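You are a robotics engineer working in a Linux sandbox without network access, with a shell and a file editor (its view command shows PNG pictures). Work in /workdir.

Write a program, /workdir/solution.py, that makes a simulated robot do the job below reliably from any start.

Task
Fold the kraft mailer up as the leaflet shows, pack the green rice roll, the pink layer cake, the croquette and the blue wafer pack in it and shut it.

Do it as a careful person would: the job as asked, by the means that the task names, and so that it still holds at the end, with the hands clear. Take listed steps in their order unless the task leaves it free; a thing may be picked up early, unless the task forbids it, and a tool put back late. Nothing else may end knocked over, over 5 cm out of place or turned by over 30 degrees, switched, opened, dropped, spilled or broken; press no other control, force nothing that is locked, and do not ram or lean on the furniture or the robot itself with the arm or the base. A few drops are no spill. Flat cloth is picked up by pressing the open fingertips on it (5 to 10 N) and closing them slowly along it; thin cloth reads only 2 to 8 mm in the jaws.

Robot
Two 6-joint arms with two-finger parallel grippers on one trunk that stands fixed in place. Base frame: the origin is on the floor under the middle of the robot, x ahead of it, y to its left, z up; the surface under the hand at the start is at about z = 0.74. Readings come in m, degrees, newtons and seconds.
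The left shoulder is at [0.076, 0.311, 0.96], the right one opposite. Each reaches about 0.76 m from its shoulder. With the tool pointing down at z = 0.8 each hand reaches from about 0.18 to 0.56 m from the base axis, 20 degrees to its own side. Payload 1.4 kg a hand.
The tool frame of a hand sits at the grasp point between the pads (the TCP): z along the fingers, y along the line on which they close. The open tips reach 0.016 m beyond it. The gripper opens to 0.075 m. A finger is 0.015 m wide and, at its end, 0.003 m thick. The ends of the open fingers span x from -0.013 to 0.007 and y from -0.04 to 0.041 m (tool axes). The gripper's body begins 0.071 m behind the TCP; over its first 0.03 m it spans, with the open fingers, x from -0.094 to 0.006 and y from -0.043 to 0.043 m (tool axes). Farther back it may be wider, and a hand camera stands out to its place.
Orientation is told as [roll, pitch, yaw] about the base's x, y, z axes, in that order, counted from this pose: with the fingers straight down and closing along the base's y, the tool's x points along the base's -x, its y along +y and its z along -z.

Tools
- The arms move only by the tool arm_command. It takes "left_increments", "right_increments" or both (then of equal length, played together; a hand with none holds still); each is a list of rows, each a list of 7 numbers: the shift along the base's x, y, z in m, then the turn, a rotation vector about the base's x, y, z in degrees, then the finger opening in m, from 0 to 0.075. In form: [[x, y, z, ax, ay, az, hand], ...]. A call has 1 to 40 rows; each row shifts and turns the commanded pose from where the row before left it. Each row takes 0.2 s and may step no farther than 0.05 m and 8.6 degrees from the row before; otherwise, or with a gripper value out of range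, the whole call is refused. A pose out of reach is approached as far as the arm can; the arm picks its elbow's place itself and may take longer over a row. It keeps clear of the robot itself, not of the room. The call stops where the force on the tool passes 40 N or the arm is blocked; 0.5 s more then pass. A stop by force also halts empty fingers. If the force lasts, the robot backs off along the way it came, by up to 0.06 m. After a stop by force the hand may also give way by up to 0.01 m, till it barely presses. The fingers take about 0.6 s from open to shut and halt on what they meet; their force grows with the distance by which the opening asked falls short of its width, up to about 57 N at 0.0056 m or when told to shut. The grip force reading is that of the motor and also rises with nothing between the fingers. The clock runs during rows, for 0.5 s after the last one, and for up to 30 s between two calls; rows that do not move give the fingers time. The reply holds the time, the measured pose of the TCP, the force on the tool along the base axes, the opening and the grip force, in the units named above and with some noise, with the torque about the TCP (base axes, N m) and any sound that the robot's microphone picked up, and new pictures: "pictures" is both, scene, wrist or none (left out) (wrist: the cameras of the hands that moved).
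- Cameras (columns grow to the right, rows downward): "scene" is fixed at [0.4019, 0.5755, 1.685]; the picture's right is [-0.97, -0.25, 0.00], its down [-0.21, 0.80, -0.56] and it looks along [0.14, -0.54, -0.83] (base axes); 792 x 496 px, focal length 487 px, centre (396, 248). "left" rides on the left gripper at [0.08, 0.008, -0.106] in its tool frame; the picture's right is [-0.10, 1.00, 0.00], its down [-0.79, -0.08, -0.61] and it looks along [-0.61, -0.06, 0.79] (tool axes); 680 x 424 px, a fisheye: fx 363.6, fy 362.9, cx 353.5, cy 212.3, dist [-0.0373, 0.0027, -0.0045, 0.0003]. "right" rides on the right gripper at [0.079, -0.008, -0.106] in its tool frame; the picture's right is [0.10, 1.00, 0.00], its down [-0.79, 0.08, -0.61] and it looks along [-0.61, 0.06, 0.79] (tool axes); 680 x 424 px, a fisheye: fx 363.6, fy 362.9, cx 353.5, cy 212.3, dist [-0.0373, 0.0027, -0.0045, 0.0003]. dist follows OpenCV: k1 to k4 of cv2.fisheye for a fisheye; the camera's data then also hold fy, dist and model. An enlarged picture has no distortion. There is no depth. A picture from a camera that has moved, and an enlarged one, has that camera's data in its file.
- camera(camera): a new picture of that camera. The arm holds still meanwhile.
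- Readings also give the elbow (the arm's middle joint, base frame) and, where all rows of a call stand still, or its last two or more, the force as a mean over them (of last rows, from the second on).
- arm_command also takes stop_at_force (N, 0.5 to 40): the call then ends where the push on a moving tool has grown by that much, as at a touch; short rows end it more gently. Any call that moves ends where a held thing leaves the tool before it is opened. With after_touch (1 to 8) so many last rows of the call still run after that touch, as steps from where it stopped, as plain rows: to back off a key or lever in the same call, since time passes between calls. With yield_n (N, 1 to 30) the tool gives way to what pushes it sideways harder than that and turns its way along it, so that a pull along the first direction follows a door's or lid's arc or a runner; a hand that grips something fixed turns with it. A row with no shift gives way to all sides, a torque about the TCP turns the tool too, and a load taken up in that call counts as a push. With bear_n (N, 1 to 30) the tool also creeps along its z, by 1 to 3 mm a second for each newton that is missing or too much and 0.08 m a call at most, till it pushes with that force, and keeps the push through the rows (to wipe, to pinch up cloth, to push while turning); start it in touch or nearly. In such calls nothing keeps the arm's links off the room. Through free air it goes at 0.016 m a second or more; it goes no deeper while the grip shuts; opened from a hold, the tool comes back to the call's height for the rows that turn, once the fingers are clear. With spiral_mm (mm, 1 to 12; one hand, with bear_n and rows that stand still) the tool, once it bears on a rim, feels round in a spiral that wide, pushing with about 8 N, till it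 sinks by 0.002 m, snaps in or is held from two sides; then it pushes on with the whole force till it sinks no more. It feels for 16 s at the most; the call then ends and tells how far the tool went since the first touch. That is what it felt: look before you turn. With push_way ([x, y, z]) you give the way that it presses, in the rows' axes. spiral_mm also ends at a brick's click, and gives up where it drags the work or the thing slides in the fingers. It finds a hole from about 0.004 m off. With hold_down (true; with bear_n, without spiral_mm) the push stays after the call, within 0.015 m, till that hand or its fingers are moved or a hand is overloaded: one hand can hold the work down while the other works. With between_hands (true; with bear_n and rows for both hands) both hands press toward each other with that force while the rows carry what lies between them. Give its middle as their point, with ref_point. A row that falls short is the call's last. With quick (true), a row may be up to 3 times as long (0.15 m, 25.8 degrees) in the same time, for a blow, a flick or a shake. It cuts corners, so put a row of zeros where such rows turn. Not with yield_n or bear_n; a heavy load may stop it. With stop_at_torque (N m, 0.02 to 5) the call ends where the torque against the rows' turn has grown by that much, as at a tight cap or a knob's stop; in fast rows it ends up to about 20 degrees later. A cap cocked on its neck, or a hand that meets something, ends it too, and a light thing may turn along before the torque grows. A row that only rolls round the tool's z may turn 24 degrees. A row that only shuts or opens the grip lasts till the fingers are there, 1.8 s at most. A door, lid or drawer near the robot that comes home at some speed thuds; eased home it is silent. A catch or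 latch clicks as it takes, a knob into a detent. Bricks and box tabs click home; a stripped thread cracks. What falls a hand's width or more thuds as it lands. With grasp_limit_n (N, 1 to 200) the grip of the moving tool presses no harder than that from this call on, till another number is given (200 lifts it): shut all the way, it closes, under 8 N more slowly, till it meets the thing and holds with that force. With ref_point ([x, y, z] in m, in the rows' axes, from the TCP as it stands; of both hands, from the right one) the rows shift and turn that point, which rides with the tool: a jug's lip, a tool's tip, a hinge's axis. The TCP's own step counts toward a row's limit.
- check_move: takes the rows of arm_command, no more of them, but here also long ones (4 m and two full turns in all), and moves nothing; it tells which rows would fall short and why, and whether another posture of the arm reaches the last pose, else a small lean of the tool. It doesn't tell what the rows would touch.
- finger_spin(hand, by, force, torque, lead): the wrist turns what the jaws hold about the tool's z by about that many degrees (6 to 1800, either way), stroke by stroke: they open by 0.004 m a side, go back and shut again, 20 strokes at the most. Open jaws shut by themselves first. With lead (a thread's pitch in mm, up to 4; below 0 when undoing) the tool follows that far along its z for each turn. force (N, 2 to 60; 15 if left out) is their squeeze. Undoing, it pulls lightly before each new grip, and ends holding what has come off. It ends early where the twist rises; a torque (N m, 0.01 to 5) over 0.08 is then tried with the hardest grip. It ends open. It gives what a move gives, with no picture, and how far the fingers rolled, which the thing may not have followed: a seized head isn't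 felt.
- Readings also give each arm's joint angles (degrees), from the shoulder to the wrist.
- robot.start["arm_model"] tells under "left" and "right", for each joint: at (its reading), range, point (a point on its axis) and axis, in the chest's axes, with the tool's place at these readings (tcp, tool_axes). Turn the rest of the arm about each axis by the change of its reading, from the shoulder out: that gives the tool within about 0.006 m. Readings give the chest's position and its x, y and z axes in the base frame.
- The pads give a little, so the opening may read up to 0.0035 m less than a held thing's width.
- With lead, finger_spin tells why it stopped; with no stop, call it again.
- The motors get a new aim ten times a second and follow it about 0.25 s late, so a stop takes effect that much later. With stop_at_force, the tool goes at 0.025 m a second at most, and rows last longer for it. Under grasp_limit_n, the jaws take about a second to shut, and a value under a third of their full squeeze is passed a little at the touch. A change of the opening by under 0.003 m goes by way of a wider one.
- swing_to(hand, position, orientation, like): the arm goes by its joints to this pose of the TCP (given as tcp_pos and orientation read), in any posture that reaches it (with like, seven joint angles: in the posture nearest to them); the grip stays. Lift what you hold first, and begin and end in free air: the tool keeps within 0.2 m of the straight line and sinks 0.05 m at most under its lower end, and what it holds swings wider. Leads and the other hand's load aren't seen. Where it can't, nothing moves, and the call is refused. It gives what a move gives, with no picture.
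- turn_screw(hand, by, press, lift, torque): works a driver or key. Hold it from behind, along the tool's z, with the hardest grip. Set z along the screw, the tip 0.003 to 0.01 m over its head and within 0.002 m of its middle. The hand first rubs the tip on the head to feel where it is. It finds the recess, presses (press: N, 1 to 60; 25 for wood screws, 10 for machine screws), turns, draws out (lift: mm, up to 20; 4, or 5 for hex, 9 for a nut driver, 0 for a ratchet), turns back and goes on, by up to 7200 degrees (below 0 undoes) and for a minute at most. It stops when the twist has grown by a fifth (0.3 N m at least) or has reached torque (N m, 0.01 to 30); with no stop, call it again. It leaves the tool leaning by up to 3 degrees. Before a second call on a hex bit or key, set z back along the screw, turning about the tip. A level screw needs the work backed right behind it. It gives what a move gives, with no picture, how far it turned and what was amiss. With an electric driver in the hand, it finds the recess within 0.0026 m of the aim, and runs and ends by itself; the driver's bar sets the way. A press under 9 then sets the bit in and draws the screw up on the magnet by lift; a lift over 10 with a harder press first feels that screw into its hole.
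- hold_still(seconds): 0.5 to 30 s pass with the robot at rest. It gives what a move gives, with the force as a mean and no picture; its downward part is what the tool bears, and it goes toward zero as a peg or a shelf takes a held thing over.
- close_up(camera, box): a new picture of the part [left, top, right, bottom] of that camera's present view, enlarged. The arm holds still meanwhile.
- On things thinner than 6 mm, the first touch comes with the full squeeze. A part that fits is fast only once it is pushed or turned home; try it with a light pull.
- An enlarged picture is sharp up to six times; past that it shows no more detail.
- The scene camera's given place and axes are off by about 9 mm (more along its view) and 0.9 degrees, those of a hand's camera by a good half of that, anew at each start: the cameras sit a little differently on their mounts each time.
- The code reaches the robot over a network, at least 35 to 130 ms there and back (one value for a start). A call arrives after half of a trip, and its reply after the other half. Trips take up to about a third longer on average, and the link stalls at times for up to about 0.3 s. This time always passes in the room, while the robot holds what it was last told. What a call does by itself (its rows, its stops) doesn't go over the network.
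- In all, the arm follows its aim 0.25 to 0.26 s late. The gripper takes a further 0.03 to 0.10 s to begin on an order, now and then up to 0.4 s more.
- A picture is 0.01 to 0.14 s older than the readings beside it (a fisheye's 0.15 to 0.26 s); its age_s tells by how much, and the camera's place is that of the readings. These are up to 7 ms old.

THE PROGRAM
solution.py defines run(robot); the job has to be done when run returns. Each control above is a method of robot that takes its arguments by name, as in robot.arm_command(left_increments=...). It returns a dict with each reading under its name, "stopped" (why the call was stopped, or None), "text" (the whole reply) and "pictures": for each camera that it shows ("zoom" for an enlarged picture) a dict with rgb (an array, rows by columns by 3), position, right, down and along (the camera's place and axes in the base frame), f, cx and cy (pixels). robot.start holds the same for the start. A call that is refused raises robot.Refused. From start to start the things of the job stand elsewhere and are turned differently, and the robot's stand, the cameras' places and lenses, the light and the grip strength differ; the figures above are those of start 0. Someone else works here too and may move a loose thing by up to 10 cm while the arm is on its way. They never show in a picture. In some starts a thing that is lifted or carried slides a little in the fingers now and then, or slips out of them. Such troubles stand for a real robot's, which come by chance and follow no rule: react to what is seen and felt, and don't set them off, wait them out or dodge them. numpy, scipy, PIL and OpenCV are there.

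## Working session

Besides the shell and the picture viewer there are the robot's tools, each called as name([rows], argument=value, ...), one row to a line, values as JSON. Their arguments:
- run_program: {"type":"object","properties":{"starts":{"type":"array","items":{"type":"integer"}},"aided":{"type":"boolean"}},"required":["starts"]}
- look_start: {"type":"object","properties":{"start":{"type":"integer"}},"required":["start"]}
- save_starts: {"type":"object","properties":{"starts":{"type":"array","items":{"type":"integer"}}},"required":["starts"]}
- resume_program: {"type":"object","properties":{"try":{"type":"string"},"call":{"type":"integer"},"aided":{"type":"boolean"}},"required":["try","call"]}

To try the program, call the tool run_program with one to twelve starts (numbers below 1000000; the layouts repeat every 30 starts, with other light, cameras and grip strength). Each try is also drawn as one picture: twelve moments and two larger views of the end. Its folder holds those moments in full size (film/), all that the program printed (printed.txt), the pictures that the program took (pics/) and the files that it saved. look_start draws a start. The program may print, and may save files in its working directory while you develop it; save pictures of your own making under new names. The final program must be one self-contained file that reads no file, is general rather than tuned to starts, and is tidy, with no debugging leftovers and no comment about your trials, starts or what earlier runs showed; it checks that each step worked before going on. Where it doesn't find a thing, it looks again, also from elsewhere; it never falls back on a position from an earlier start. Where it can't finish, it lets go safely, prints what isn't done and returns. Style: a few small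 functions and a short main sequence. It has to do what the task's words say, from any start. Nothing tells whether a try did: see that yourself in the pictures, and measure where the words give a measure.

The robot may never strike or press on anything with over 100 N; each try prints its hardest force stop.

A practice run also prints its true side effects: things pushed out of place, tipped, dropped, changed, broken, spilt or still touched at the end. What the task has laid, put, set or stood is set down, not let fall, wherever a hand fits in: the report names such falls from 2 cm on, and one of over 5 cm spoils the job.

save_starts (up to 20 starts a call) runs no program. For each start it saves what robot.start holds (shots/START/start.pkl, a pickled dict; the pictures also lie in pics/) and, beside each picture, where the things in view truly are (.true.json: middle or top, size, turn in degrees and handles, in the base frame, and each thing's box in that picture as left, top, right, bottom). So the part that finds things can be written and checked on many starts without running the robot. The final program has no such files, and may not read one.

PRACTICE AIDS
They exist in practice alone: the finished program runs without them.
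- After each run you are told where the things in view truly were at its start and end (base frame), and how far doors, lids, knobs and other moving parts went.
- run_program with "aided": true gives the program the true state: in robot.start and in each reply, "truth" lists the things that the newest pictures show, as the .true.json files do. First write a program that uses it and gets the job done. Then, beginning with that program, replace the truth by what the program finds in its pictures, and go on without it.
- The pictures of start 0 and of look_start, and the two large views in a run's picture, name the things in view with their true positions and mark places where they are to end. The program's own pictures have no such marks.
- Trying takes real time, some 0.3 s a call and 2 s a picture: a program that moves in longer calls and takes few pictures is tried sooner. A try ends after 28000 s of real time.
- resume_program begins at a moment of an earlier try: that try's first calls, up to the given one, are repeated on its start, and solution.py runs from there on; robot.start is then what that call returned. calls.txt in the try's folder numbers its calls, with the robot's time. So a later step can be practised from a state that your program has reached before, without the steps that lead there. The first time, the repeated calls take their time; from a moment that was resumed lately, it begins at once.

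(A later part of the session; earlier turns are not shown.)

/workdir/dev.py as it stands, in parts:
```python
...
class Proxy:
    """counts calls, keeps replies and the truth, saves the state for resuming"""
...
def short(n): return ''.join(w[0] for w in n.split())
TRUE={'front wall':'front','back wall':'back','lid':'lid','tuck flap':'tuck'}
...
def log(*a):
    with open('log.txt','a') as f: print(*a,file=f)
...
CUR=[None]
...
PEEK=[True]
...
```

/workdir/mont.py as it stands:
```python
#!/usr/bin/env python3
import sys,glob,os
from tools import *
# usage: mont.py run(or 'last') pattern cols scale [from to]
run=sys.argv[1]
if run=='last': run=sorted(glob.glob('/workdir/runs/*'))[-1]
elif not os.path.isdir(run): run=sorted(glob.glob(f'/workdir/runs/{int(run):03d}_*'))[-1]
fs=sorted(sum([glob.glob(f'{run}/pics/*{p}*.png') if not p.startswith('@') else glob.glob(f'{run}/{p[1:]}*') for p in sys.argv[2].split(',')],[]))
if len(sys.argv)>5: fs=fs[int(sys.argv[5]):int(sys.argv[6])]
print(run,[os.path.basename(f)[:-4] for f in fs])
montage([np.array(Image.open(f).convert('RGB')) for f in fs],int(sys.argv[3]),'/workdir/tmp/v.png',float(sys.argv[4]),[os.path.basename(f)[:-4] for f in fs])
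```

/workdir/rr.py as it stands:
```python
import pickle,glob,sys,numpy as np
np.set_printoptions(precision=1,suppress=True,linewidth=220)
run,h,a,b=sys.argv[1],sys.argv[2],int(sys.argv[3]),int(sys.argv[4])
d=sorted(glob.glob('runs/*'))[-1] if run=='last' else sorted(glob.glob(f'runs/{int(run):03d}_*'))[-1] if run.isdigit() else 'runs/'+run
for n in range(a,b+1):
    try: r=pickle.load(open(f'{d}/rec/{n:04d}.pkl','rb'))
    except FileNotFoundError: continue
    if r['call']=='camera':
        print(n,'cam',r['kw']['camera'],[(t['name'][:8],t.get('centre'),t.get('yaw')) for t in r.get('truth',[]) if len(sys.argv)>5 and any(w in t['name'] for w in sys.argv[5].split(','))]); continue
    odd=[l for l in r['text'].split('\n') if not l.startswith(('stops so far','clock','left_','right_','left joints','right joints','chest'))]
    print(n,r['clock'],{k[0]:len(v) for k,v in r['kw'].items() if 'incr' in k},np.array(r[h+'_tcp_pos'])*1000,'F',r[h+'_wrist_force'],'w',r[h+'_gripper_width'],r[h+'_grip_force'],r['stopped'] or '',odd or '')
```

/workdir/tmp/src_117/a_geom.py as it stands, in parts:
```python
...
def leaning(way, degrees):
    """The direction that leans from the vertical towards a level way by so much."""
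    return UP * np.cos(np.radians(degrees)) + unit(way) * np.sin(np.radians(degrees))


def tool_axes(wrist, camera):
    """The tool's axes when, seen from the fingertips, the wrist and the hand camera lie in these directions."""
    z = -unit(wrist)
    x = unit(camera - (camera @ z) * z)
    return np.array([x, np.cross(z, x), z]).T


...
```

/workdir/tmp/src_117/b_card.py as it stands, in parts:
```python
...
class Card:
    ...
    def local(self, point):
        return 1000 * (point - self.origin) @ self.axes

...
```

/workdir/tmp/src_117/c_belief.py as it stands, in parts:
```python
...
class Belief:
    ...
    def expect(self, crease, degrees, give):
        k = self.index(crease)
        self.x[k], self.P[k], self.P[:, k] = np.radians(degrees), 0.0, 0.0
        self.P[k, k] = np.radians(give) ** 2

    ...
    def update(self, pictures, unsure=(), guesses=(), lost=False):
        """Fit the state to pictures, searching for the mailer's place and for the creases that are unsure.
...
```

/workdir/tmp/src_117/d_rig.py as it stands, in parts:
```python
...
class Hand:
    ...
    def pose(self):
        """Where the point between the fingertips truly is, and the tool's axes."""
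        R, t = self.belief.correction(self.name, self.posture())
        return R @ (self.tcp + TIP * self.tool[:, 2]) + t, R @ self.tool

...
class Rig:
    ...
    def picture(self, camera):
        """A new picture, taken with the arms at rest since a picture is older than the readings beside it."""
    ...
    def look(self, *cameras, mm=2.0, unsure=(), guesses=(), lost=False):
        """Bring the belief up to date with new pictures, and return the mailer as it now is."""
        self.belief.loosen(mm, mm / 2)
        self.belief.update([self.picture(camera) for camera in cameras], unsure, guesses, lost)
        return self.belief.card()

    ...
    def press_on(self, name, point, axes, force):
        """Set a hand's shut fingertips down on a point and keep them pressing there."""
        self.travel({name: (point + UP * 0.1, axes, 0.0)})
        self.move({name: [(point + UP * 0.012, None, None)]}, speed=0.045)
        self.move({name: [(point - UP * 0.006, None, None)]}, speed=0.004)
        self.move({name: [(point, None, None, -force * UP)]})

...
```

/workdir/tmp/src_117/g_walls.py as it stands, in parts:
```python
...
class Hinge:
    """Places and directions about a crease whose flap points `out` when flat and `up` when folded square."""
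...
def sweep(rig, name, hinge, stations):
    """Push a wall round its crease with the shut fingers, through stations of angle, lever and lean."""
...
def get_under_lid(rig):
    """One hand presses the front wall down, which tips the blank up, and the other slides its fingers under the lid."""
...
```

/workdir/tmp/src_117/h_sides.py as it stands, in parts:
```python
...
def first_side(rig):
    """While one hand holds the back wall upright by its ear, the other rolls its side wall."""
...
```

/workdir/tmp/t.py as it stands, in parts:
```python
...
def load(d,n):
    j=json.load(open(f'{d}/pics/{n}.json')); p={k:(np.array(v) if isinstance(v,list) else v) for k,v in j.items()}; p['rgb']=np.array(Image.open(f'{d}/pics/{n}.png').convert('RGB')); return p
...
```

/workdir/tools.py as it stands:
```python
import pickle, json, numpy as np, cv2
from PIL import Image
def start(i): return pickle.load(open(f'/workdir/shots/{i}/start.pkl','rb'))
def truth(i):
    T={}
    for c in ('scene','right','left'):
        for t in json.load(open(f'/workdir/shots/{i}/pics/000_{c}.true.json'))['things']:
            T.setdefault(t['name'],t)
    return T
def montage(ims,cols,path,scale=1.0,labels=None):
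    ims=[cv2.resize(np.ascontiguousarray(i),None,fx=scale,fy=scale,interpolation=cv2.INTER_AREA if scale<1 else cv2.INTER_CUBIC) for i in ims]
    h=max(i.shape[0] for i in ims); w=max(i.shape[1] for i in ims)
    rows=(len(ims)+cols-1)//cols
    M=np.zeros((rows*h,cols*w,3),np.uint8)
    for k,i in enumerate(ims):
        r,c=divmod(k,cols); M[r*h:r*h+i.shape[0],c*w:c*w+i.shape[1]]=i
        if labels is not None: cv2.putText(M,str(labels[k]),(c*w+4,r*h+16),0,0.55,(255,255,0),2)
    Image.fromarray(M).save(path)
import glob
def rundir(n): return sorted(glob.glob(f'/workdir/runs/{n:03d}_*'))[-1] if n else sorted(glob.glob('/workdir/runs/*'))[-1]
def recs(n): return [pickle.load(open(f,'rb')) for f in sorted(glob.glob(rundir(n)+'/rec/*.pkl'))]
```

View /workdir/tmp/v.png

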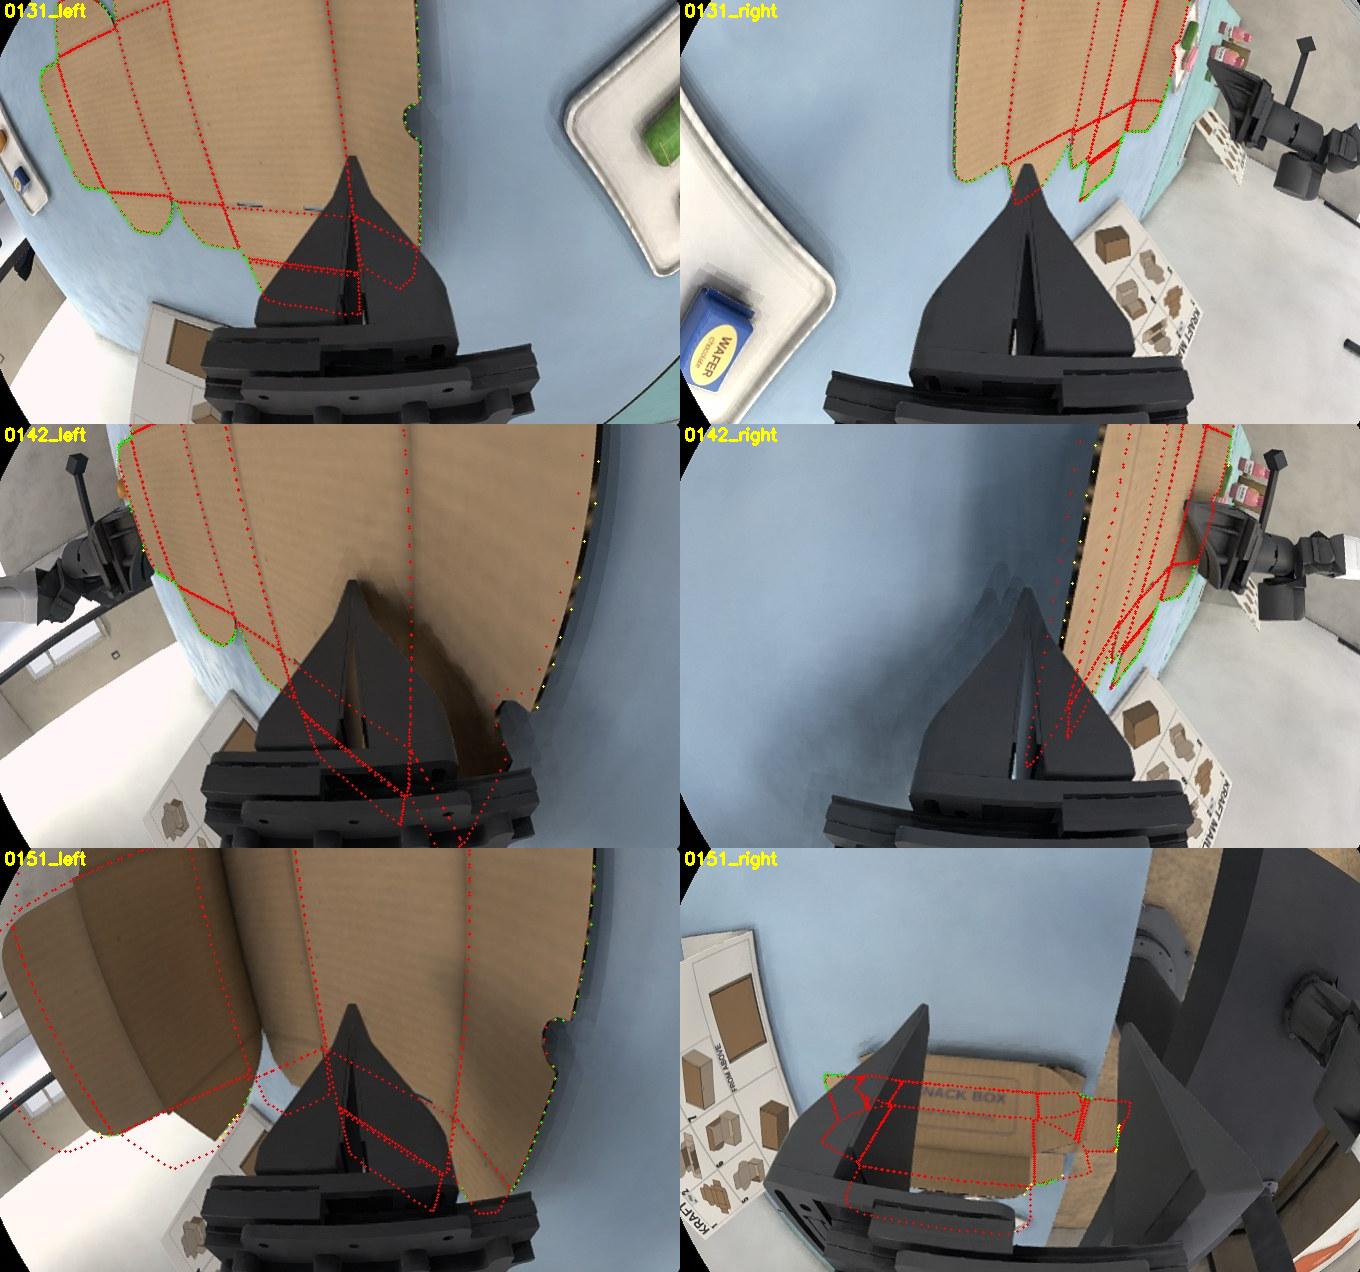

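```bash
cd /workdir && for r in runs/118_* runs/109_*; do r=$(basename $r); echo $r; sed -n '/^== first_side/,/^== centre_box/p' runs/$r/log.txt | grep -E '^[0-9]+ [lr][0-9]+ [01]|push|RETRY|meet' | cut -c1-130 | head -9; done
```

```text
118_start121
240 l109 0.98 E(416,-11,-93) T-E(-17,4,-0) beL 101/91 feR 94/85 beR 101/88
247 r108 1.00 E(413,-14,-93) T-E(-14,7,0) back 92/93 beL 91/90 beR 101/88
256 r106 0.97 E(415,-9,-96) T-E(-17,5,-0) beL 95/90 feR 94/86 beR 101/87 oR 87/87 tR 88/87 iR 11/11
push 19 0
push 24 0
push 28 2
276 l102 0.99 E(411,-3,-95) T-E(-16,2,0) feR 90/86 beR 90/87 oR 90/90 iR 92/90
285 l80 1.00 E(412,-8,-96) T-E(-16,5,1) feL 94/87 oL 90/90 tL 90/87 iL 12/11
push 19 4
118_start124
118_start126
206 r124 0.99 E(428,7,-87) T-E(9,-2,-1) beR 101/89
213 l136 0.99 E(428,12,-87) T-E(9,-6,-1) back 92/93 beR 90/90
222 l111 0.98 E(423,7,-83) T-E(11,-6,-0) feL 95/87 oL 88/89 tL 82/87 iL 11/11 beR 95/90
push 19 2
232 r157 0.97 E(420,2,-83) T-E(11,-2,0) feL 90/87 tL 89/90 iL 91/90
241 r75 1.00 E(420,6,-82) T-E(11,-4,-2) oR 90/90 tR 87/87 iR 11/11
push 19 4
118_start133
177 r110 0.98 E(422,-60,-93) T-E(4,1,0) back 50/50 beR 101/90
184 l119 0.99 E(421,-55,-93) T-E(4,-4,-0) tilt1 back 92/93 beR 89/90
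193 l94 0.99 E(419,-60,-90) T-E(2,-2,1) feL 94/87 oL 87/88 tL 84/87 iL 11/11 beR 93/90
push 19 0
push 24 2
208 r120 0.99 E(414,-65,-89) T-E(3,2,0) tilt1 feL 90/87 beL 90/101 oL 90/90 tL 89/90 iL 92/90 feR 92/89
217 r113 0.99 E(407,-57,-90) T-E(2,-0,-0) tilt2 beL 90/101 oR 89/89 tR 93/87 iR 10/11
push 19 4
118_start134
244 l116 0.99 E(422,4,-90) T-E(-5,4,0) beL 101/89 beR 101/91
251 r158 0.99 E(417,1,-91) T-E(-1,7,1) tilt1 back 92/93 beL 90/90 beR 101/91
260 r111 0.99 E(418,26,-97) T-E(-2,6,0) beL 100/90 beR 101/92 oR 90/90 tR 78/87 iR 11/11
  ! 265  right hand out of reach, approached as far as the arm can: row 1 (row 1: the arm would meet the other arm; short by 0.006
push 19 0
  ! 266  right hand out of reach, approached as far as the arm can: row 1 (row 1: the arm would meet the other arm; short by 0.011
  ! 270  right hand out of reach, approached as far as the arm can: row 1 (row 1: the arm would meet the other arm; short by 0.018
push 24 0
  ! 271  right hand out of reach, approached as far as the arm can: row 1 (row 1: the arm would meet the other arm; short by 0.003
118_start135
219 l131 0.99 E(427,5,-91) T-E(5,-0,0) back 41/40 beL 101/90
226 r151 0.99 E(426,1,-92) T-E(6,3,1) tilt2 back 92/93 beL 90/90
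235 r98 0.99 E(423,6,-93) T-E(6,1,-1) oR 87/87 tR 80/87 iR 13/11
push 19 0
push 24 2
250 l144 0.99 E(419,9,-93) T-E(8,-0,0) feR 90/91 beR 90/101 tR 88/90 iR 92/90
259 l75 0.97 E(422,-9,-95) T-E(10,-0,-0) beL 93/90 oL 81/87 tL 86/87 iL 19/11 beR 90/101 oR 90/91
push 19 4
118_start138
118_start139
258 r108 0.97 E(419,-13,-91) T-E(-3,-9,-1) beL 101/92 beR 101/89
265 l161 0.99 E(415,-10,-90) T-E(-0,-12,-2) back 92/93 beL 101/92 beR 90/90
274 l139 0.98 E(412,-15,-86) T-E(-2,-12,-1) beL 101/92 oL 87/88 tL 90/87 iL 11/11 beR 95/90
push 19 0
push 24 0
push 28 2
294 r119 0.99 E(410,-17,-87) T-E(-3,-10,-1) tilt1 feL 90/90 oL 90/90 iL 92/90
303 r89 0.98 E(411,-13,-87) T-E(-3,-11,-1) oR 89/89 tR 85/87 iR 11/11
push 19 4
118_start140
259 r124 0.98 E(419,-79,263) T-E(-3,-7,-1) back 46/46 beR 101/89
266 l150 0.99 E(418,-76,263) T-E(-2,-10,-2) back 92/93 beR 89/90
275 l97 1.00 E(413,-83,268) T-E(-4,-8,-1) oL 88/88 tL 84/87 iL 11/11 beR 94/90
push 19 2
286 r91 0.96 E(409,-86,268) T-E(-3,-4,-1) feL 90/92 beL 90/100 tL 88/90 iL 92/90
295 r78 0.98 E(400,-80,268) T-E(-3,-6,-2) tilt2 beL 90/100 oL 90/90 oR 88/88 tR 96/87 iR 11/11
push 19 4
118_start146
169 l121 0.96 E(425,-24,-95) T-E(-0,1,1) beL 101/90 feR 94/84 beR 101/88
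176 r100 0.99 E(424,-27,-95) T-E(1,4,1) tilt1 back 92/93 beL 89/90 beR 101/88
185 r116 0.98 E(421,-21,-97) T-E(-0,2,-1) beL 93/90 beR 101/87 oR 90/90 tR 86/87 iR 10/11
push 19 0
push 24 2
202 l149 0.92 E(420,-21,-97) T-E(1,-0,-0) feR 90/87 beR 90/87 tR 89/90 iR 91/90
211 l82 0.98 E(420,-28,-98) T-E(-1,2,1) tilt1 oL 89/89 tL 85/87 iL 12/11
push 19 4
109_start100
177 r96 0.99 E(429,-10,-88) T-E(-5,12,1) feL 94/86 beR 101/89
184 l114 1.00 E(425,-5,-88) T-E(-1,7,2) tilt2 back 92/93 feL 94/86 beR 89/90
193 l89 1.00 E(425,-9,-85) T-E(-5,8,2) oL 89/88 tL 77/87 iL 16/11 beR 92/90
208 r124 0.99 E(421,-14,-85) T-E(-4,9,1) feL 90/87 beL 90/101 tL 88/90 iL 93/90
217 r93 1.00 E(420,-12,-85) T-E(-3,10,1) beL 90/101 oR 89/90 tR 92/87 iR 11/11
109_start101
178 l113 0.95 E(419,68,-85) T-E(3,6,1) back 38/38 beL 101/90
185 r172 0.99 E(417,65,-86) T-E(4,8,1) tilt1 back 92/94 beL 90/91
194 r105 0.99 E(411,69,-89) T-E(4,7,1) tilt1 beL 94/91 oR 90/90 tR 90/87 iR 9/11
203 l106 0.95 E(410,72,-89) T-E(3,7,1) feR 90/90 beR 90/101 iR 92/90
212 l108 0.96 E(407,70,-90) T-E(5,7,2) feL 94/86 oL 89/89 tL 93/87 iL 10/11 beR 90/101
109_start102
210 l115 0.99 E(426,3,-92) T-E(-3,4,1) beL 101/90 beR 101/92
217 r156 0.99 E(423,1,-92) T-E(1,7,1) back 92/93 beL 89/90 beR 101/92
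226 r91 0.98 E(421,8,-95) T-E(1,3,-0) beL 93/90 beR 101/92 oR 89/89 tR 88/87 iR 10/11
241 l132 0.99 E(415,10,-94) T-E(-1,1,0) tilt1 feR 90/87 iR 92/90
250 l152 1.00 E(415,3,-95) T-E(-1,4,0) tilt1 feL 94/86 oL 90/90 tL 89/87 iL 11/11
109_start116
178 l120 0.96 E(419,-25,-94) T-E(-2,-1,-0) back 44/45 beL 101/90
185 r106 1.00 E(415,-30,-94) T-E(-0,5,-0) tilt2 back 92/93 beL 89/90
194 r126 0.99 E(411,-22,-98) T-E(-3,-0,-0) beL 93/90 oR 90/90 tR 71/87 iR 24/11
RETRY first_side the tabs of the right wall did not click home
226 l116 0.95 E(390,-7,-89) T-E(-0,1,0)
232 r88 0.99 E(390,-9,-90) T-E(-0,4,-0) tilt1 back 92/91 beR 89/100
238 r48 0.97 E(388,-6,-91) T-E(-1,2,-0) beR 89/100 oR 75/87 tR 42/87 iR 72/11
RETRY first_side the tabs of the right wall did not click home
261 l108 0.92 E(393,4,-90) T-E(-1,1,-0) back 63/60 feL 94/86
109_start91
213 l116 0.98 E(425,-3,-91) T-E(-14,4,0) beL 101/90
220 r169 0.99 E(424,-5,-91) T-E(-13,6,0) tilt1 back 92/93 beL 90/90
229 r101 0.99 E(421,1,-94) T-E(-13,4,-0) beL 93/90 oR 88/88 tR 87/87 iR 10/11
RETRY first_side the tabs of the right wall did not click home
252 l90 0.97 E(420,7,-96) T-E(-15,5,0) back 63/63
258 r86 0.99 E(418,4,-97) T-E(-13,9,1) back 92/93 beR 91/100
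264 r93 0.95 E(423,8,-96) T-E(-12,4,-1) tilt1 beR 92/100 oR 74/88 tR 59/87 iR 53/11
RETRY first_side the tabs of the right wall did not click home
RETRY first_side the left hand cannot reach where it is needed
109_start92
294 r130 0.98 E(429,-8,-88) T-E(-10,-5,-2) feL 97/88 beR 101/88
301 l152 0.99 E(425,-2,-89) T-E(-6,-11,-0) back 92/93 beR 90/90
310 l95 0.99 E(430,-8,-85) T-E(-9,-10,-1) feL 97/87 oL 89/89 tL 83/87 iL 10/11 beR 94/90
323 r163 0.97 E(426,-13,-86) T-E(-10,-7,-0) tilt1 feL 90/87 beL 90/101 tL 89/90 iL 91/90
332 r102 0.97 E(426,-8,-84) T-E(-9,-5,-2) tilt1 beL 90/101 oR 89/90 tR 87/87 iR 12/11
109_start93
168 l118 0.99 E(431,51,-90) T-E(5,-8,-1) back 47/48 beL 101/90 feR 94/87
175 r163 0.98 E(430,50,-90) T-E(6,-7,-2) tilt1 back 92/92 beL 90/90
184 r87 0.99 E(426,56,-94) T-E(6,-9,-2) beL 94/90 feR 94/87 oR 89/89 tR 85/87 iR 10/11
193 l144 0.99 E(424,61,-95) T-E(6,-10,-1) feR 90/87 beR 90/101 tR 89/90 iR 92/90
202 l128 0.98 E(423,58,-95) T-E(7,-7,-0) oL 90/90 tL 90/87 iL 11/11 beR 90/101
109_start96
185 r118 1.00 E(431,4,-87) T-E(8,-1,-1) beR 101/90
192 l149 0.99 E(428,9,-87) T-E(11,-6,0) tilt1 back 92/93 beR 90/90
201 l101 0.98 E(425,3,-82) T-E(7,-5,0) tilt1 oL 90/90 tL 72/87 iL 19/11 beR 95/90
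RETRY first_side the tabs of the left wall did not click home
233 r91 0.98 E(423,-29,-82) T-E(6,-2,-0) tilt4 feR 81/88 beR 98/90
239 l52 0.86 E(422,-28,-82) T-E(8,-7,1) back 92/93 beL 89/99 feR 81/88 beR 91/90 oR 4/2
245 l55 0.96 E(421,-21,-80) T-E(9,-15,1) beL 89/99 oL 72/88 tL 45/87 iL 68/11 feR 81/88 oR 0/2
RETRY first_side the tabs of the left wall did not click home
268 r113 1.00 E(429,-43,-81) T-E(7,-1,-0) back 68/67 feR 80/89
109_start97
168 l111 0.99 E(424,43,-88) T-E(-14,1,1) back 52/52 beL 101/90 beR 101/90
175 r130 0.99 E(421,39,-88) T-E(-11,6,1) back 92/93 beL 89/90 beR 101/91
184 r79 0.97 E(417,45,-91) T-E(-12,3,0) beL 93/90 feR 95/87 beR 101/90 oR 89/89 tR 87/87 iR 10/11
199 l130 0.99 E(412,50,-91) T-E(-12,1,0) tilt1 feR 90/87 beR 90/90 iR 92/90
208 l87 1.00 E(413,46,-92) T-E(-14,3,1) oL 88/89 tL 91/87 iL 11/11
109_start99
195 l106 0.97 E(420,38,-87) T-E(-2,8,1) beL 101/90
202 r141 0.99 E(419,37,-87) T-E(-1,10,1) tilt1 back 92/94 beL 90/90
211 r86 0.99 E(413,41,-90) T-E(0,10,1) beL 94/90 oR 89/89 tR 85/87 iR 11/11
226 l145 0.98 E(411,44,-90) T-E(-1,7,1) feR 90/91 beR 90/101 iR 93/90
235 l133 0.98 E(412,40,-91) T-E(-2,9,3) beL 90/90 oL 89/90 tL 90/87 iL 11/11 beR 90/101 tR 88/90
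```

```bash
cd /workdir && python rr.py 118_start134 left 244 283 | cut -c1-250; echo; python rr.py 118_start134 right 251 272 | cut -c1-150; python rr.py 118_start146 left 169 187 | cut -c1-150; python mont.py runs/118_start134 @ov/0244,@ov/0251,@ov/0260,@ov/0289 2 1.0
```

```text
244 cam left []
245 455.2 {'l': 5} [462.9 101.6 799.8] F [-1.4, 0.2, 0.6] w 0.0396 0.1  
246 457.4 {'l': 5} [463.5 100.2 798.4] F [-2.4, 0.8, 1.3] w 0.0012 54.4  
247 459.4 {'l': 7} [432.8  97.7 781.4] F [1.7, -1.7, 8.4] w 0.0013 55.4  
248 461.6 {'r': 8} [432.6  97.4 781.4] F [1.8, -2.2, 5.5] w 0.0012 54.4  
249 463.0 {'r': 4} [432.5  97.4 781.3] F [1.8, -1.0, 5.1] w 0.0012 55.1  
250 464.1 {} [432.5  97.4 781.3] F [2.8, -1.1, 4.4] w 0.0012 55.3  
251 cam right []
252 468.0 {'r': 15} [432.4  97.5 781.3] F [3.2, -1.4, 4.6] w 0.0012 54.9  
253 469.2 {'l': 3} [434.  105.5 780.3] F [2.4, -2.2, 0.4] w 0.0012 55.2  
254 470.2 {'r': 2} [433.5 105.2 780.1] F [-0.6, 0.5, 1.6] w 0.0012 56.1  
255 471.4 {'l': 3} [432.5  97.7 780. ] F [-1.6, 2.1, 9.8] w 0.0012 55.1  
256 473.2 {'l': 6} [435.9  98.8 781.7] F [-3.9, 1.9, 7.6] w 0.0012 54.8  
257 477.2 {'r': 17} [443.3 110.2 780.9] F [-0.7, 3.7, 6.8] w 0.0012 55.1  
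258 479.0 {'l': 6} [442.4 109.7 780.6] F [5.3, 2.6, 6.8] w 0.0012 54.7  
259 480.1 {} [442.4 109.7 780.6] F [4.2, 3.2, 7.8] w 0.0012 54.8  
260 cam right []
261 483.0 {'r': 8} [440.6 105.8 780.3] F [2.3, 1.8, 7.2] w 0.0012 54.6  
262 484.0 {'r': 2} [440.6 105.7 780.4] F [1.5, 2.5, 7.8] w 0.0012 54.9  
263 486.1 {'r': 4} [440.5 106.1 780.4] F [1.7, 2.4, 7.1] w 0.0012 55.2  
264 487.1 {'r': 2} [440.5 106.1 780.4] F [1.4, 0.9, 7.6] w 0.0012 55.1  
265 487.9 {'r': 6} [440.5 106.1 780.4] F [1.9, 1.2, 6.2] w 0.0012 55.2  ['right hand out of reach, approached as far as the arm can: row 1 (row 1: the arm would meet the other arm; short by 0.006 m and 1.0 degrees)']
266 488.7 {'r': 3} [440.5 106.2 780.3] F [2.8, 2.4, 7.0] w 0.0012 54.5  ['right hand out of reach, approached as far as the arm can: row 1 (row 1: the arm would meet the other arm; short by 0.011 m and 2.0 degrees)']
267 489.7 {'r': 2} [440.5 106.1 780.3] F [2.0, 1.1, 7.1] w 0.0012 55.0  
268 491.3 {'r': 4} [440.5 106.3 780.3] F [2.0, 2.1, 6.6] w 0.0012 55.0  
269 492.3 {'r': 2} [440.5 106.3 780.3] F [2.2, 2.2, 7.0] w 0.0012 55.3  
270 493.1 {'r': 7} [440.5 106.3 780.4] F [2.3, 1.6, 7.3] w 0.0012 55.0  ['right hand out of reach, approached as far as the arm can: row 1 (row 1: the arm would meet the other arm; short by 0.018 m and 3.0 degrees)']
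271 494.4 {'r': 3} [440.5 106.3 780.3] F [2.4, 2.0, 7.0] w 0.0012 55.5  ['right hand out of reach, approached as far as the arm can: row 1 (row 1: the arm would meet the other arm; short by 0.003 m and 1.0 degrees)']
272 495.4 {'r': 2} [440.5 106.3 780.4] F [2.5, 2.2, 7.0] w 0.0012 54.8  
273 497.2 {'r': 4} [440.5 106.3 780.3] F [2.2, 1.2, 5.9] w 0.0012 55.7  
274 498.6 {'l': 9} [430.7 106.6 773.5] F [2.7, 0.0, 4.5] w 0.0025 5.4  ['left hand out of reach, approached as far as the arm can: row 1 (row 1: the arm would meet the other arm; short by 0.019 m and 3.0 degrees)']
275 500.0 {'l': 7} [423.4 112.6 766.6] F [2.9, 0.1, 0.1] w 0.0075 3.6  ['left hand out of reach, approached as far as the arm can: row 1 (row 1: the arm would meet the other arm; short by 0.03 m and 6.0 degrees)']
276 500.8 {'l': 6} [417.6 109.5 763.3] F [-0.2, 1.6, 3.3] w 0.0144 0.6  ['left hand out of reach, approached as far as the arm can: row 1 (row 1: the arm would meet the other arm; short by 0.02 m and 4.0 degrees)']
277 501.6 {'l': 5} [413.  111.  758.6] F [1.9, -0.7, 0.1] w 0.0222 0.4  ['left hand out of reach, approached as far as the arm can: row 1 (row 1: the arm would meet the other arm; short by 0.011 m and 2.0 degrees)']
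278 502.9 {'l': 5} [412.7 112.  758.4] F [0.2, 0.7, 1.9] w 0.03 0.1  ['left hand out of reach, approached as far as the arm can: row 1 (row 1: the arm would meet the other arm; short by 0.009 m and 1.0 degrees)']
279 503.7 {'l': 4} [412.7 112.  758.4] F [0.9, 0.3, 3.1] w 0.03 0.1  ['left hand out of reach, approached as far as the arm can: row 1 (row 1: the arm would meet the other arm; short by 0.026 m and 1.0 degrees)']
280 504.5 {'l': 3} [413.  114.8 758.8] F [0.2, 0.7, 1.9] w 0.0422 0.1  ['left hand out of reach, approached as far as the arm can: row 1 (row 1: the arm would meet the other arm; short by 0.009 m and 1.0 degrees)']
281 506.7 {'l': 8} [360.3 113.8 851.9] F [1.1, -0.1, -2.0] w 0.0422 0.1  
282 507.9 {'r': 3} [360.4 113.8 851.9] F [0.4, -0.3, -1.0] w 0.0422 0.1  
283 510.1 {'r': 8} [360.4 114.  852. ] F [0.9, 0.6, -2.3] w 0.0422 0.0  

251 cam right []
252 468.0 {'r': 15} [ 400.4 -238.9  770.7] F [-0.7, 0.4, 1.0] w 0.0002 42.4  
253 469.2 {'l': 3} [ 400.3 -239.1  770.7] F [0.5, -0.1, 0.4] w 0.0002 42.4  
254 470.2 {'r': 2} [ 398.8 -200.4  760.4] F [-2.6, -0.5, 3.4] w 0.0002 42.5  
255 471.4 {'l': 3} [ 398.6 -199.4  760.6] F [0.4, -0.3, 1.3] w 0.0002 42.1  
256 473.2 {'l': 6} [ 398.6 -199.4  760.6] F [0.2, -1.7, 0.9] w 0.0002 42.6  
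257 477.2 {'r': 17} [393.4 -62.3 806.9] F [0.3, -0.6, 2.8] w 0.0552 0.0  
258 479.0 {'l': 6} [393.1 -62.5 806.8] F [-0.3, -0.1, 2.1] w 0.0551 0.1  
259 480.1 {} [393.  -62.6 806.7] F [1.0, -0.1, 3.4] w 0.0551 0.1  
260 cam right []
261 483.0 {'r': 8} [385.1 -51.  771.7] F [-2.1, -3.3, 2.7] w 0.0193 10.1  
262 484.0 {'r': 2} [384.3 -49.8 770. ] F [-0.3, -0.8, 1.1] w 0.0236 0.1  
263 486.1 {'r': 4} [383.2 -56.6 770. ] F [1.0, 0.0, 3.5] w 0.0057 33.1  
264 487.1 {'r': 2} [383.2 -56.5 770. ] F [-0.2, -0.2, 2.8] w 0.0063 12.9  
265 487.9 {'r': 6} [383.1 -56.9 769.3] F [-2.6, -1.4, 6.7] w 0.0063 13.2  ['right hand out of reach, approached as far as the arm can: row 1 (row 1: t
266 488.7 {'r': 3} [383.  -56.6 769.4] F [-3.4, -3.6, 6.4] w 0.0057 55.1  ['right hand out of reach, approached as far as the arm can: row 1 (row 1: t
267 489.7 {'r': 2} [383.  -55.5 769.3] F [-2.6, -1.9, 1.3] w 0.0094 0.5  
268 491.3 {'r': 4} [382.9 -56.3 769.1] F [-1.2, -3.6, 1.9] w 0.0061 33.0  
269 492.3 {'r': 2} [382.9 -56.3 769.2] F [-0.6, -2.9, 0.4] w 0.0061 17.4  
270 493.1 {'r': 7} [382.9 -56.3 769.2] F [-0.1, -2.4, 2.3] w 0.0061 17.5  ['right hand out of reach, approached as far as the arm can: row 1 (row 1: t
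271 494.4 {'r': 3} [382.9 -56.3 769.2] F [-1.9, -3.7, 2.4] w 0.0058 55.1  ['right hand out of reach, approached as far as the arm can: row 1 (row 1: t
272 495.4 {'r': 2} [384.2 -55.3 769.8] F [-1.1, -1.8, 1.0] w 0.0097 0.7  
169 cam left []
170 310.9 {'l': 5} [484.7  62.2 802.5] F [-6.6, 2.7, 1.8] w 0.04 0.1  
171 312.7 {'l': 5} [483.   61.3 799.2] F [0.7, -1.9, 0.4] w 0.0012 56.4  
172 315.7 {'l': 12} [445.8  60.6 782.1] F [1.9, 0.0, 9.3] w 0.0012 55.7  
173 318.1 {'r': 8} [445.7  60.5 782.1] F [3.0, 0.0, 7.3] w 0.0012 55.9  
174 319.6 {'r': 5} [445.7  60.4 782.1] F [2.8, 0.7, 7.1] w 0.0012 56.1  
175 320.7 {} [445.7  60.4 782.1] F [2.7, 0.0, 6.7] w 0.0012 56.3  
176 cam right []
177 324.7 {'r': 16} [445.5  60.5 782. ] F [2.4, -0.9, 6.5] w 0.0012 55.9  
178 325.9 {'l': 3} [446.5  69.  781.8] F [1.4, -1.5, 0.5] w 0.0012 56.0  
179 326.9 {'r': 2} [446.4  69.3 781.4] F [1.8, -2.3, 0.9] w 0.0012 55.7  
180 328.2 {'l': 3} [445.8  60.3 780.3] F [-5.5, 5.7, 11.2] w 0.0012 55.6  
181 330.0 {'l': 6} [449.8  61.6 782.7] F [-1.8, -0.2, 5.7] w 0.0012 55.8  
182 334.1 {'r': 17} [450.   61.6 782.7] F [-2.0, 0.9, 5.1] w 0.0012 55.7  
183 336.0 {'l': 6} [447.5  60.1 780.8] F [-2.7, 3.4, 7.6] w 0.0012 56.1  
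184 337.1 {} [447.7  60.3 780.9] F [-0.3, 0.5, 7.3] w 0.0012 56.9  
185 cam right []
186 339.6 {'r': 7} [450.   61.8 783.4] F [1.6, 0.2, -1.2] w 0.0012 56.3 stopped in row 7 (right hand): the held thing left the tool; the commanded pos
187 340.5 {'r': 1} [450.4  62.5 783.8] F [0.3, -1.3, 0.7] w 0.0012 55.7 stopped in row 1 (right hand): the held thing left the tool; the commanded pos
runs/118_start134 ['0244_left', '0251_right', '0260_right', '0289_left', '0289_right', '0289_scene']
```

View /workdir/tmp/v.png

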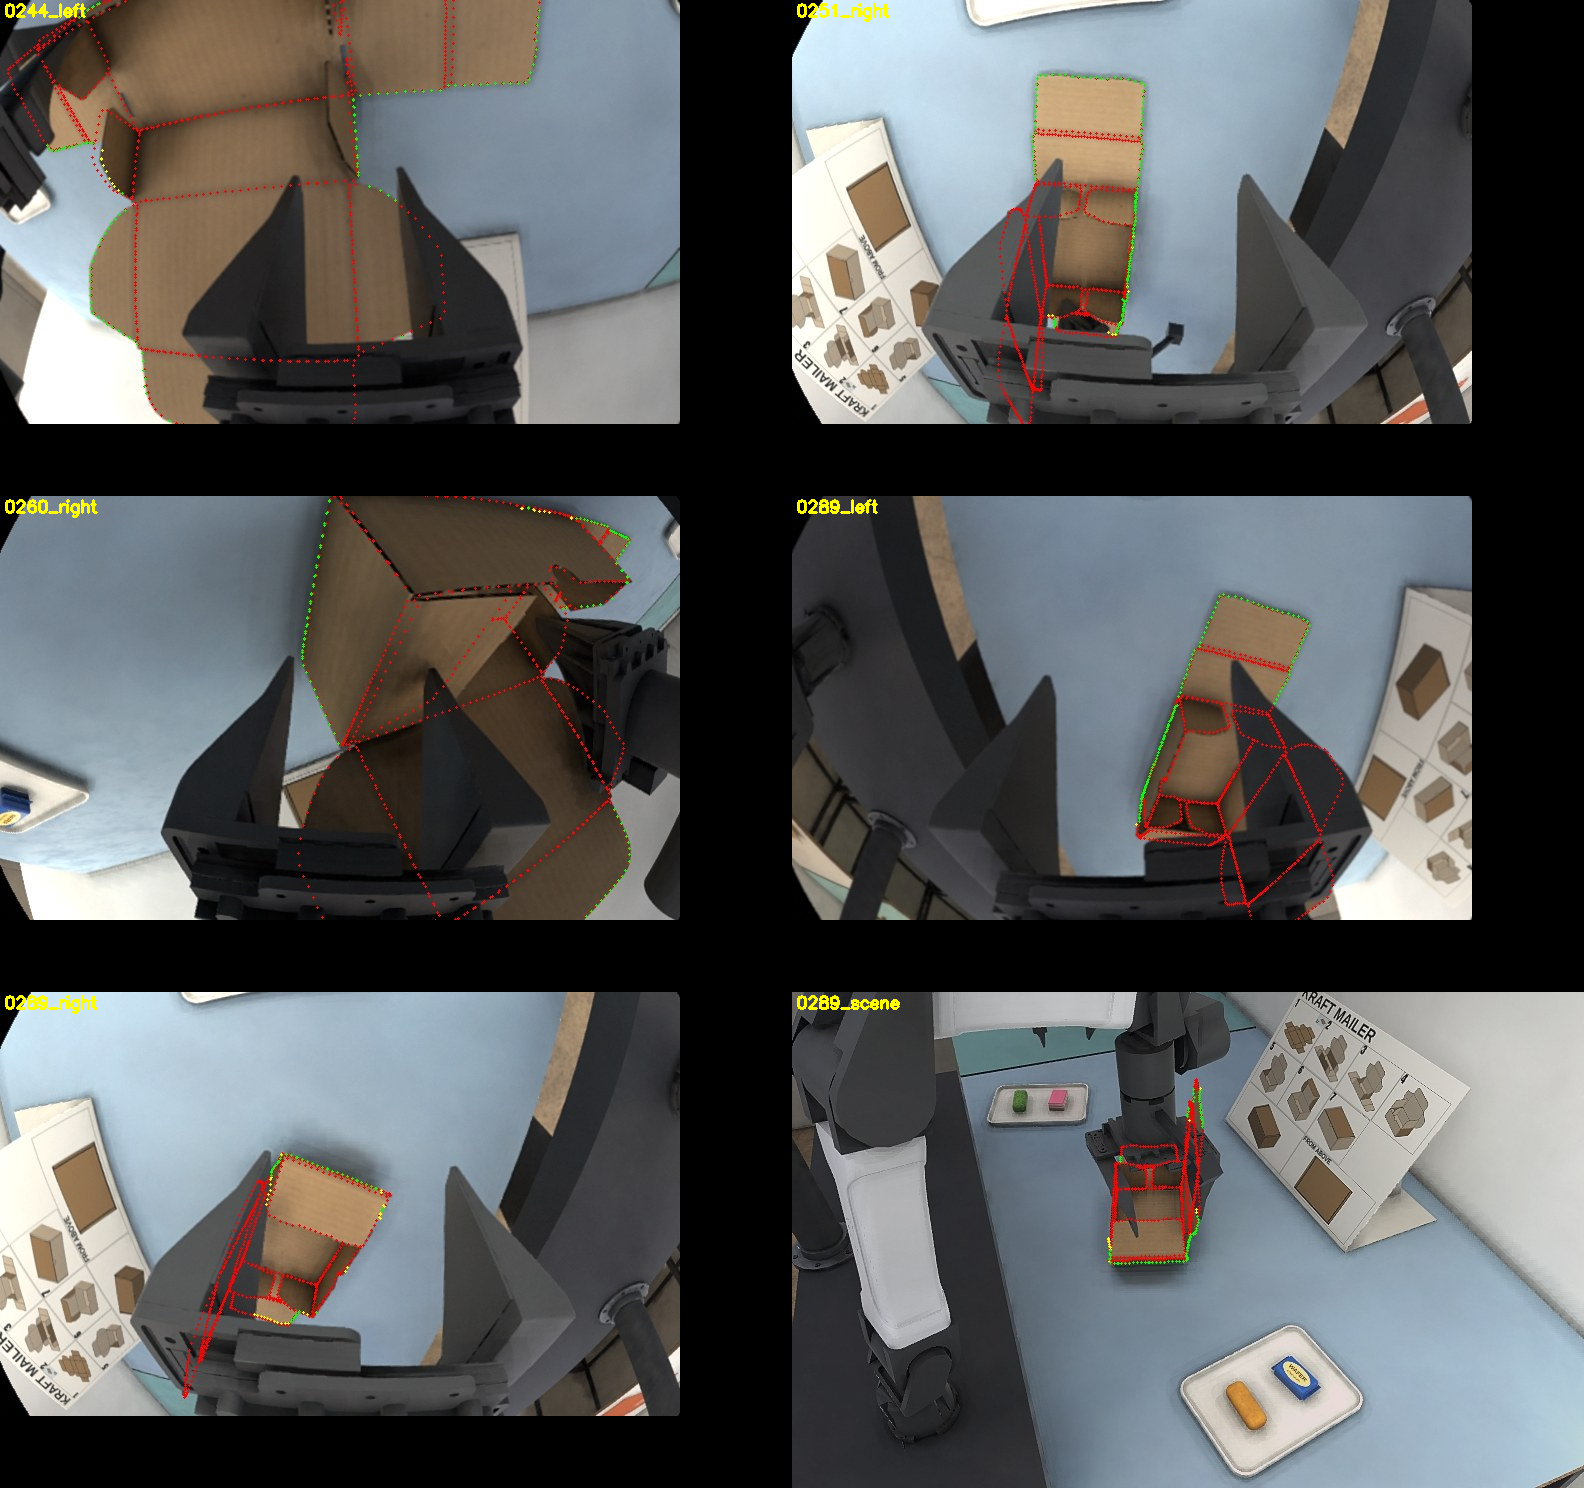

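```bash
cd /workdir && cat >> dev.py <<'E'
def tru(rig,name,tag,*creases):
    """log these true angles and the hand's place"""
    T={}
    for h in (*HANDS,'scene'): rig.picture(h); T.update(rig.robot.seen)
    A={TRUE[n]:t['now'] for n,t in T.items() if 'now' in t}; H=rig.hands[name]; c=rig.belief.card(); m=T.get('kraft mailer',{})
    log(rig.robot.n,tag,{short(k) if ' ' in k else k:A.get(k) for k in creases},m.get('centre'),m.get('yaw'),m.get('tilt'),'tip',c.local(H.pose()[0]).round(),'aim',c.local(H.aim[0]).round(),'F',(H.force@c.axes).round())
def restore(robot,run,step):
    px=Proxy(robot); st=int(os.getcwd().split('start')[-1]); PEEK[0]=False
    rig,px.n,px.truth=pickle.load(open(f'/workdir/runs/{run:03d}_start{st}/ck/{step}.pkl','rb')); rig.robot=px; CUR[0]=rig
    return rig,st
E
cat > solution.py <<'E'
import sys; sys.path.insert(0,'/workdir')
from dev import *
import dev
def back(robot):
    rig,st=restore(robot,118,'raise_back')
    name, holder, side = rig.lid_hand, rig.front_hand, SIDE[rig.lid_hand]
    under, card = get_under_lid(rig), rig.belief.card()
    rig.press_on(holder, card.at(0, -28, 1.6), tool_axes(leaning(card.way(0, -1), 45), card.way(-side, 0)), 20)
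    rig.belief.expect('back', under + 3, 4)
    rig.belief.expect('lid', 5, 3)
    card = rig.look(*HANDS, mm=5)
    hinge = Hinge(card.at(0, 58, 0.8), card.way(0, 1))
    S=[(under, 205, 55), (35,208,55), (55, 210, 55), (70, 170, 55), (71,140,54),(72,110,53),(73,80,52), (75, 45, 50), (120, 45, 30),(153, 45, 22)]
    for a,b in zip(S,S[1:]):
        sweep(rig,name,hinge,[a,b]); tru(rig,name,str(b),'back','lid','tuck')
def side(robot):
    rig,st=restore(robot,118,'first_side')
    real=Rig.move
    def move(self,paths,**k):
        p=paths.get('right',[])
        if len(p)==8 and k.get('speed')==0.015:
            for q in p:
                real(self,{'right':[q]},**k); tru(self,'right','rise','back','lid','wing R','front','outer R','top R','inner R','back ear L','back ear R','front ear R'); log('    holder',self.hands['left'].tcp*1000,self.hands['left'].force)
            raise SystemExit
        return real(self,paths,**k)
    Rig.move=move
    try: first_side(rig)
    except SystemExit: pass
def run(robot):
    st=int(os.getcwd().split('start')[-1])
    {124:back,134:side}[st](robot)
E
grep -H "== raise_back\|== first_side" runs/118_start124/log.txt runs/118_start134/log.txt
```

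```text
runs/118_start124/log.txt:== raise_back 127
runs/118_start134/log.txt:== raise_back 119
runs/118_start134/log.txt:== first_side 241
```

resume_program(try="118_start124", call=127, aided=true)

```text
start 124: the program ran to its end; ended at 295 s after 60 calls; force stops 1, the hardest at 40 N; side effects: order box is still touched; order box back is still touched; order box lid is still touched; picture: runs/119_start124/film.png
truly, at the start (base frame, m): kraft mailer middle [0.509, -0.027, 0.741], turned 101.0 degrees; green rice roll middle [0.351, 0.265, 0.754], turned -37.0 degrees; kraft mailer inside top [0.505, -0.028, 0.742], turned 101.0 degrees; pink layer cake middle [0.403, 0.326, 0.754], turned -46.0 degrees; croquette middle [0.375, -0.527, 0.754], turned -72.0 degrees; blue wafer pack middle [0.45, -0.499, 0.753], turned -63.0 degrees; kraft mailer right lid wing middle [0.313, 0.043, 0.741], turned to 0.0 degrees (shut 90.0, open 0.0); kraft mailer right back ear middle [0.401, 0.069, 0.741], turned to 0.0 degrees (shut 90.0, open 0.0); kraft mailer lid middle [0.336, -0.061, 0.741], turned to 0.0 degrees (shut 90.0, open 0.0); kraft mailer right wall top middle [0.479, 0.126, 0.741], turned to 0.0 degrees (shut 90.0, open 0.0); kraft mailer right outer wall middle [0.485, 0.094, 0.741], turned to -0.0 degrees (shut 90.0, open 0.0); kraft mailer right inner wall middle [0.472, 0.159, 0.741], turned to 0.0 degrees (shut 90.0, open 0.0); kraft mailer back wall middle [0.422, -0.044, 0.741], turned to -0.0 degrees (shut 90.0, open 0.0); kraft mailer tuck flap middle [0.253, -0.078, 0.741], turned to -0.0 degrees (shut 90.0, open 0.0); kraft mailer left lid wing middle [0.355, -0.166, 0.741], turned to 0.0 degrees (shut 90.0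, open 0.0); snack tray middle [0.377, 0.296, 0.745], turned -41.0 degrees
truly, at the end (base frame, m): kraft mailer middle [0.372, -0.014, 0.741], turned -179.0 degrees; green rice roll middle [0.351, 0.265, 0.754], turned -37.0 degrees; kraft mailer inside top [0.372, -0.018, 0.742], turned -179.0 degrees; pink layer cake middle [0.403, 0.326, 0.754], turned -46.0 degrees; croquette middle [0.375, -0.527, 0.754], turned -72.0 degrees; blue wafer pack middle [0.45, -0.499, 0.753], turned -63.0 degrees; kraft mailer back wall middle [0.373, -0.047, 0.76], turned to 142.4 degrees (shut 90.0, open 0.0); kraft mailer front wall middle [0.371, 0.072, 0.754], turned to 25.2 degrees (shut 90.0, open 0.0); kraft mailer lid middle [0.371, 0.022, 0.815], turned to -1.4 degrees (shut 90.0, open 0.0); kraft mailer right back ear middle [0.258, -0.053, 0.762], turned to -8.9 degrees (shut 90.0, open 0.0); kraft mailer left lid wing middle [0.478, 0.025, 0.815], turned to 0.9 degrees (shut 90.0, open 0.0); kraft mailer left back ear middle [0.487, -0.049, 0.762], turned to -8.9 degrees (shut 90.0, open 0.0); kraft mailer left outer wall middle [0.495, -0.012, 0.741], turned to 0.1 degrees (shut 90.0, open 0.0); kraft mailer right lid wing middle [0.265, 0.021, 0.815], turned to 0.8 degrees (shut 90.0, open 0.0); kraft mailer right front ear middle [0.256, 0.069, 0.754], turned to 0.2 degrees (shut 90.0, open 0.0); kraft mailer tuck flap middle [0.37, 0.088, 0.868], turned to 0.6 degrees (shut 90.0, open 0.0)
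truly, parts that move: kraft mailer right lid wing turns from 90 (shut) to 0 (open) degrees: 0 at the start, 0 to 1 on the way, 0.8 at the end; kraft mailer right back ear turns from 90 (shut) to 0 (open) degrees: 0 at the start, -8.9 to 1 on the way, -8.9 at the end; kraft mailer lid turns from 90 (shut) to 0 (open) degrees: 0 at the start, -1.4 to 14.7 on the way, -1.4 at the end; kraft mailer right wall top turns from 90 (shut) to 0 (open) degrees: 0 at the start, -0.1 to 0 on the way, -0.1 at the end; kraft mailer right outer wall turns from 90 (shut) to 0 (open) degrees: -0 at the start, -0 to 0.2 on the way, 0 at the end; kraft mailer right inner wall turns from 90 (shut) to 0 (open) degrees: 0 at the start, 0 to 0 on the way, -0 at the end; kraft mailer back wall turns from 90 (shut) to 0 (open) degrees: -0 at the start, -0 to 142.4 on the way, 142.4 at the end; kraft mailer tuck flap turns from 90 (shut) to 0 (open) degrees: -0 at the start, -0 to 4.9 on the way, 0.6 at the end
```

resume_program(try="118_start134", call=241, aided=true)

```text
start 134: the program ran to its end; ended at 494 s after 55 calls; force stops 1, the hardest at 40 N; side effects: order box left back ear is still touched; order box right inner is still touched; picture: runs/120_start134/film.png
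truly, at the start (base frame, m): kraft mailer middle [0.347, 0.019, 0.741], turned 47.0 degrees; green rice roll middle [0.268, 0.458, 0.754], turned -104.0 degrees; kraft mailer inside top [0.344, 0.022, 0.742], turned 47.0 degrees; pink layer cake middle [0.344, 0.434, 0.754], turned -113.0 degrees; croquette middle [0.411, -0.361, 0.754], turned -83.0 degrees; blue wafer pack middle [0.49, -0.347, 0.753], turned -74.0 degrees; kraft mailer left front ear middle [0.333, -0.124, 0.741], turned to -0.0 degrees (shut 90.0, open 0.0); kraft mailer left outer wall middle [0.263, -0.071, 0.741], turned to -0.0 degrees (shut 90.0, open 0.0); kraft mailer left wall top middle [0.241, -0.095, 0.741], turned to 0.0 degrees (shut 90.0, open 0.0); kraft mailer left inner wall middle [0.218, -0.119, 0.741], turned to 0.0 degrees (shut 90.0, open 0.0); snack tray middle [0.306, 0.446, 0.745], turned -108.0 degrees; kraft mailer front wall middle [0.412, -0.041, 0.741], turned to 0.0 degrees (shut 90.0, open 0.0); kraft mailer left back ear middle [0.205, -0.005, 0.741], turned to 0.0 degrees (shut 90.0, open 0.0); kraft mailer back wall middle [0.282, 0.08, 0.741], turned to -0.0 degrees (shut 90.0, open 0.0); kraft mailer right front ear middle [0.49, 0.044, 0.741], turned to -0.0 degrees (shut 90.0, open 0.0); kraft mailer right outer wall middle [0.431, 0.109, 0.741], turned to -0.0 degrees (shut 90.0, open 0.0)
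truly, at the end (base frame, m): kraft mailer middle [0.411, 0.013, 0.741], turned -95.0 degrees; green rice roll middle [0.268, 0.458, 0.754], turned -104.0 degrees; pink layer cake middle [0.344, 0.434, 0.754], turned -113.0 degrees; croquette middle [0.411, -0.361, 0.754], turned -83.0 degrees; blue wafer pack middle [0.49, -0.347, 0.753], turned -74.0 degrees; kraft mailer right wall top middle [0.403, -0.077, 0.804], turned to 86.3 degrees (shut 90.0, open 0.0); kraft mailer left back ear middle [0.451, 0.097, 0.77], turned to 94.8 degrees (shut 90.0, open 0.0); kraft mailer right inner wall middle [0.406, -0.045, 0.801], turned to 11.3 degrees (shut 90.0, open 0.0); kraft mailer right outer wall middle [0.403, -0.079, 0.773], turned to 88.4 degrees (shut 90.0, open 0.0); kraft mailer right front ear middle [0.372, -0.071, 0.771], turned to 93.9 degrees (shut 90.0, open 0.0); kraft mailer left front ear middle [0.387, 0.103, 0.77], turned to 94.2 degrees (shut 90.0, open 0.0); kraft mailer right back ear middle [0.436, -0.074, 0.771], turned to 100.9 degrees (shut 90.0, open 0.0); kraft mailer left outer wall middle [0.421, 0.136, 0.741], turned to 0.8 degrees (shut 90.0, open 0.0); kraft mailer left wall top middle [0.424, 0.169, 0.742], turned to 0.0 degrees (shut 90.0, open 0.0); kraft mailer left lid wing middle [0.476, 0.115, 0.861], turned to 0.6 degrees (shut 90.0, open 0.0); kraft mailer right lid wing middle [0.458, -0.098, 0.862], turned to 0.6 degrees (shut 90.0, open 0.0)
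truly, parts that move: kraft mailer left front ear turns from 90 (shut) to 0 (open) degrees: -0 at the start, -78.3 to 169.1 on the way, 94.2 at the end; kraft mailer left outer wall turns from 90 (shut) to 0 (open) degrees: -0 at the start, -0 to 9.7 on the way, 0.8 at the end; kraft mailer left wall top turns from 90 (shut) to 0 (open) degrees: 0 at the start, 0 to 0 on the way, 0 at the end; kraft mailer left inner wall turns from 90 (shut) to 0 (open) degrees: 0 at the start, -0.1 to 0 on the way, -0 at the end; kraft mailer front wall turns from 90 (shut) to 0 (open) degrees: 0 at the start, 0 to 163.9 on the way, 90.8 at the end; kraft mailer left back ear turns from 90 (shut) to 0 (open) degrees: 0 at the start, -8.3 to 172 on the way, 94.8 at the end; kraft mailer back wall turns from 90 (shut) to 0 (open) degrees: -0 at the start, -1 to 142.1 on the way, 90.1 at the end; kraft mailer right front ear turns from 90 (shut) to 0 (open) degrees: -0 at the start, -79 to 168.7 on the way, 93.9 at the end
```

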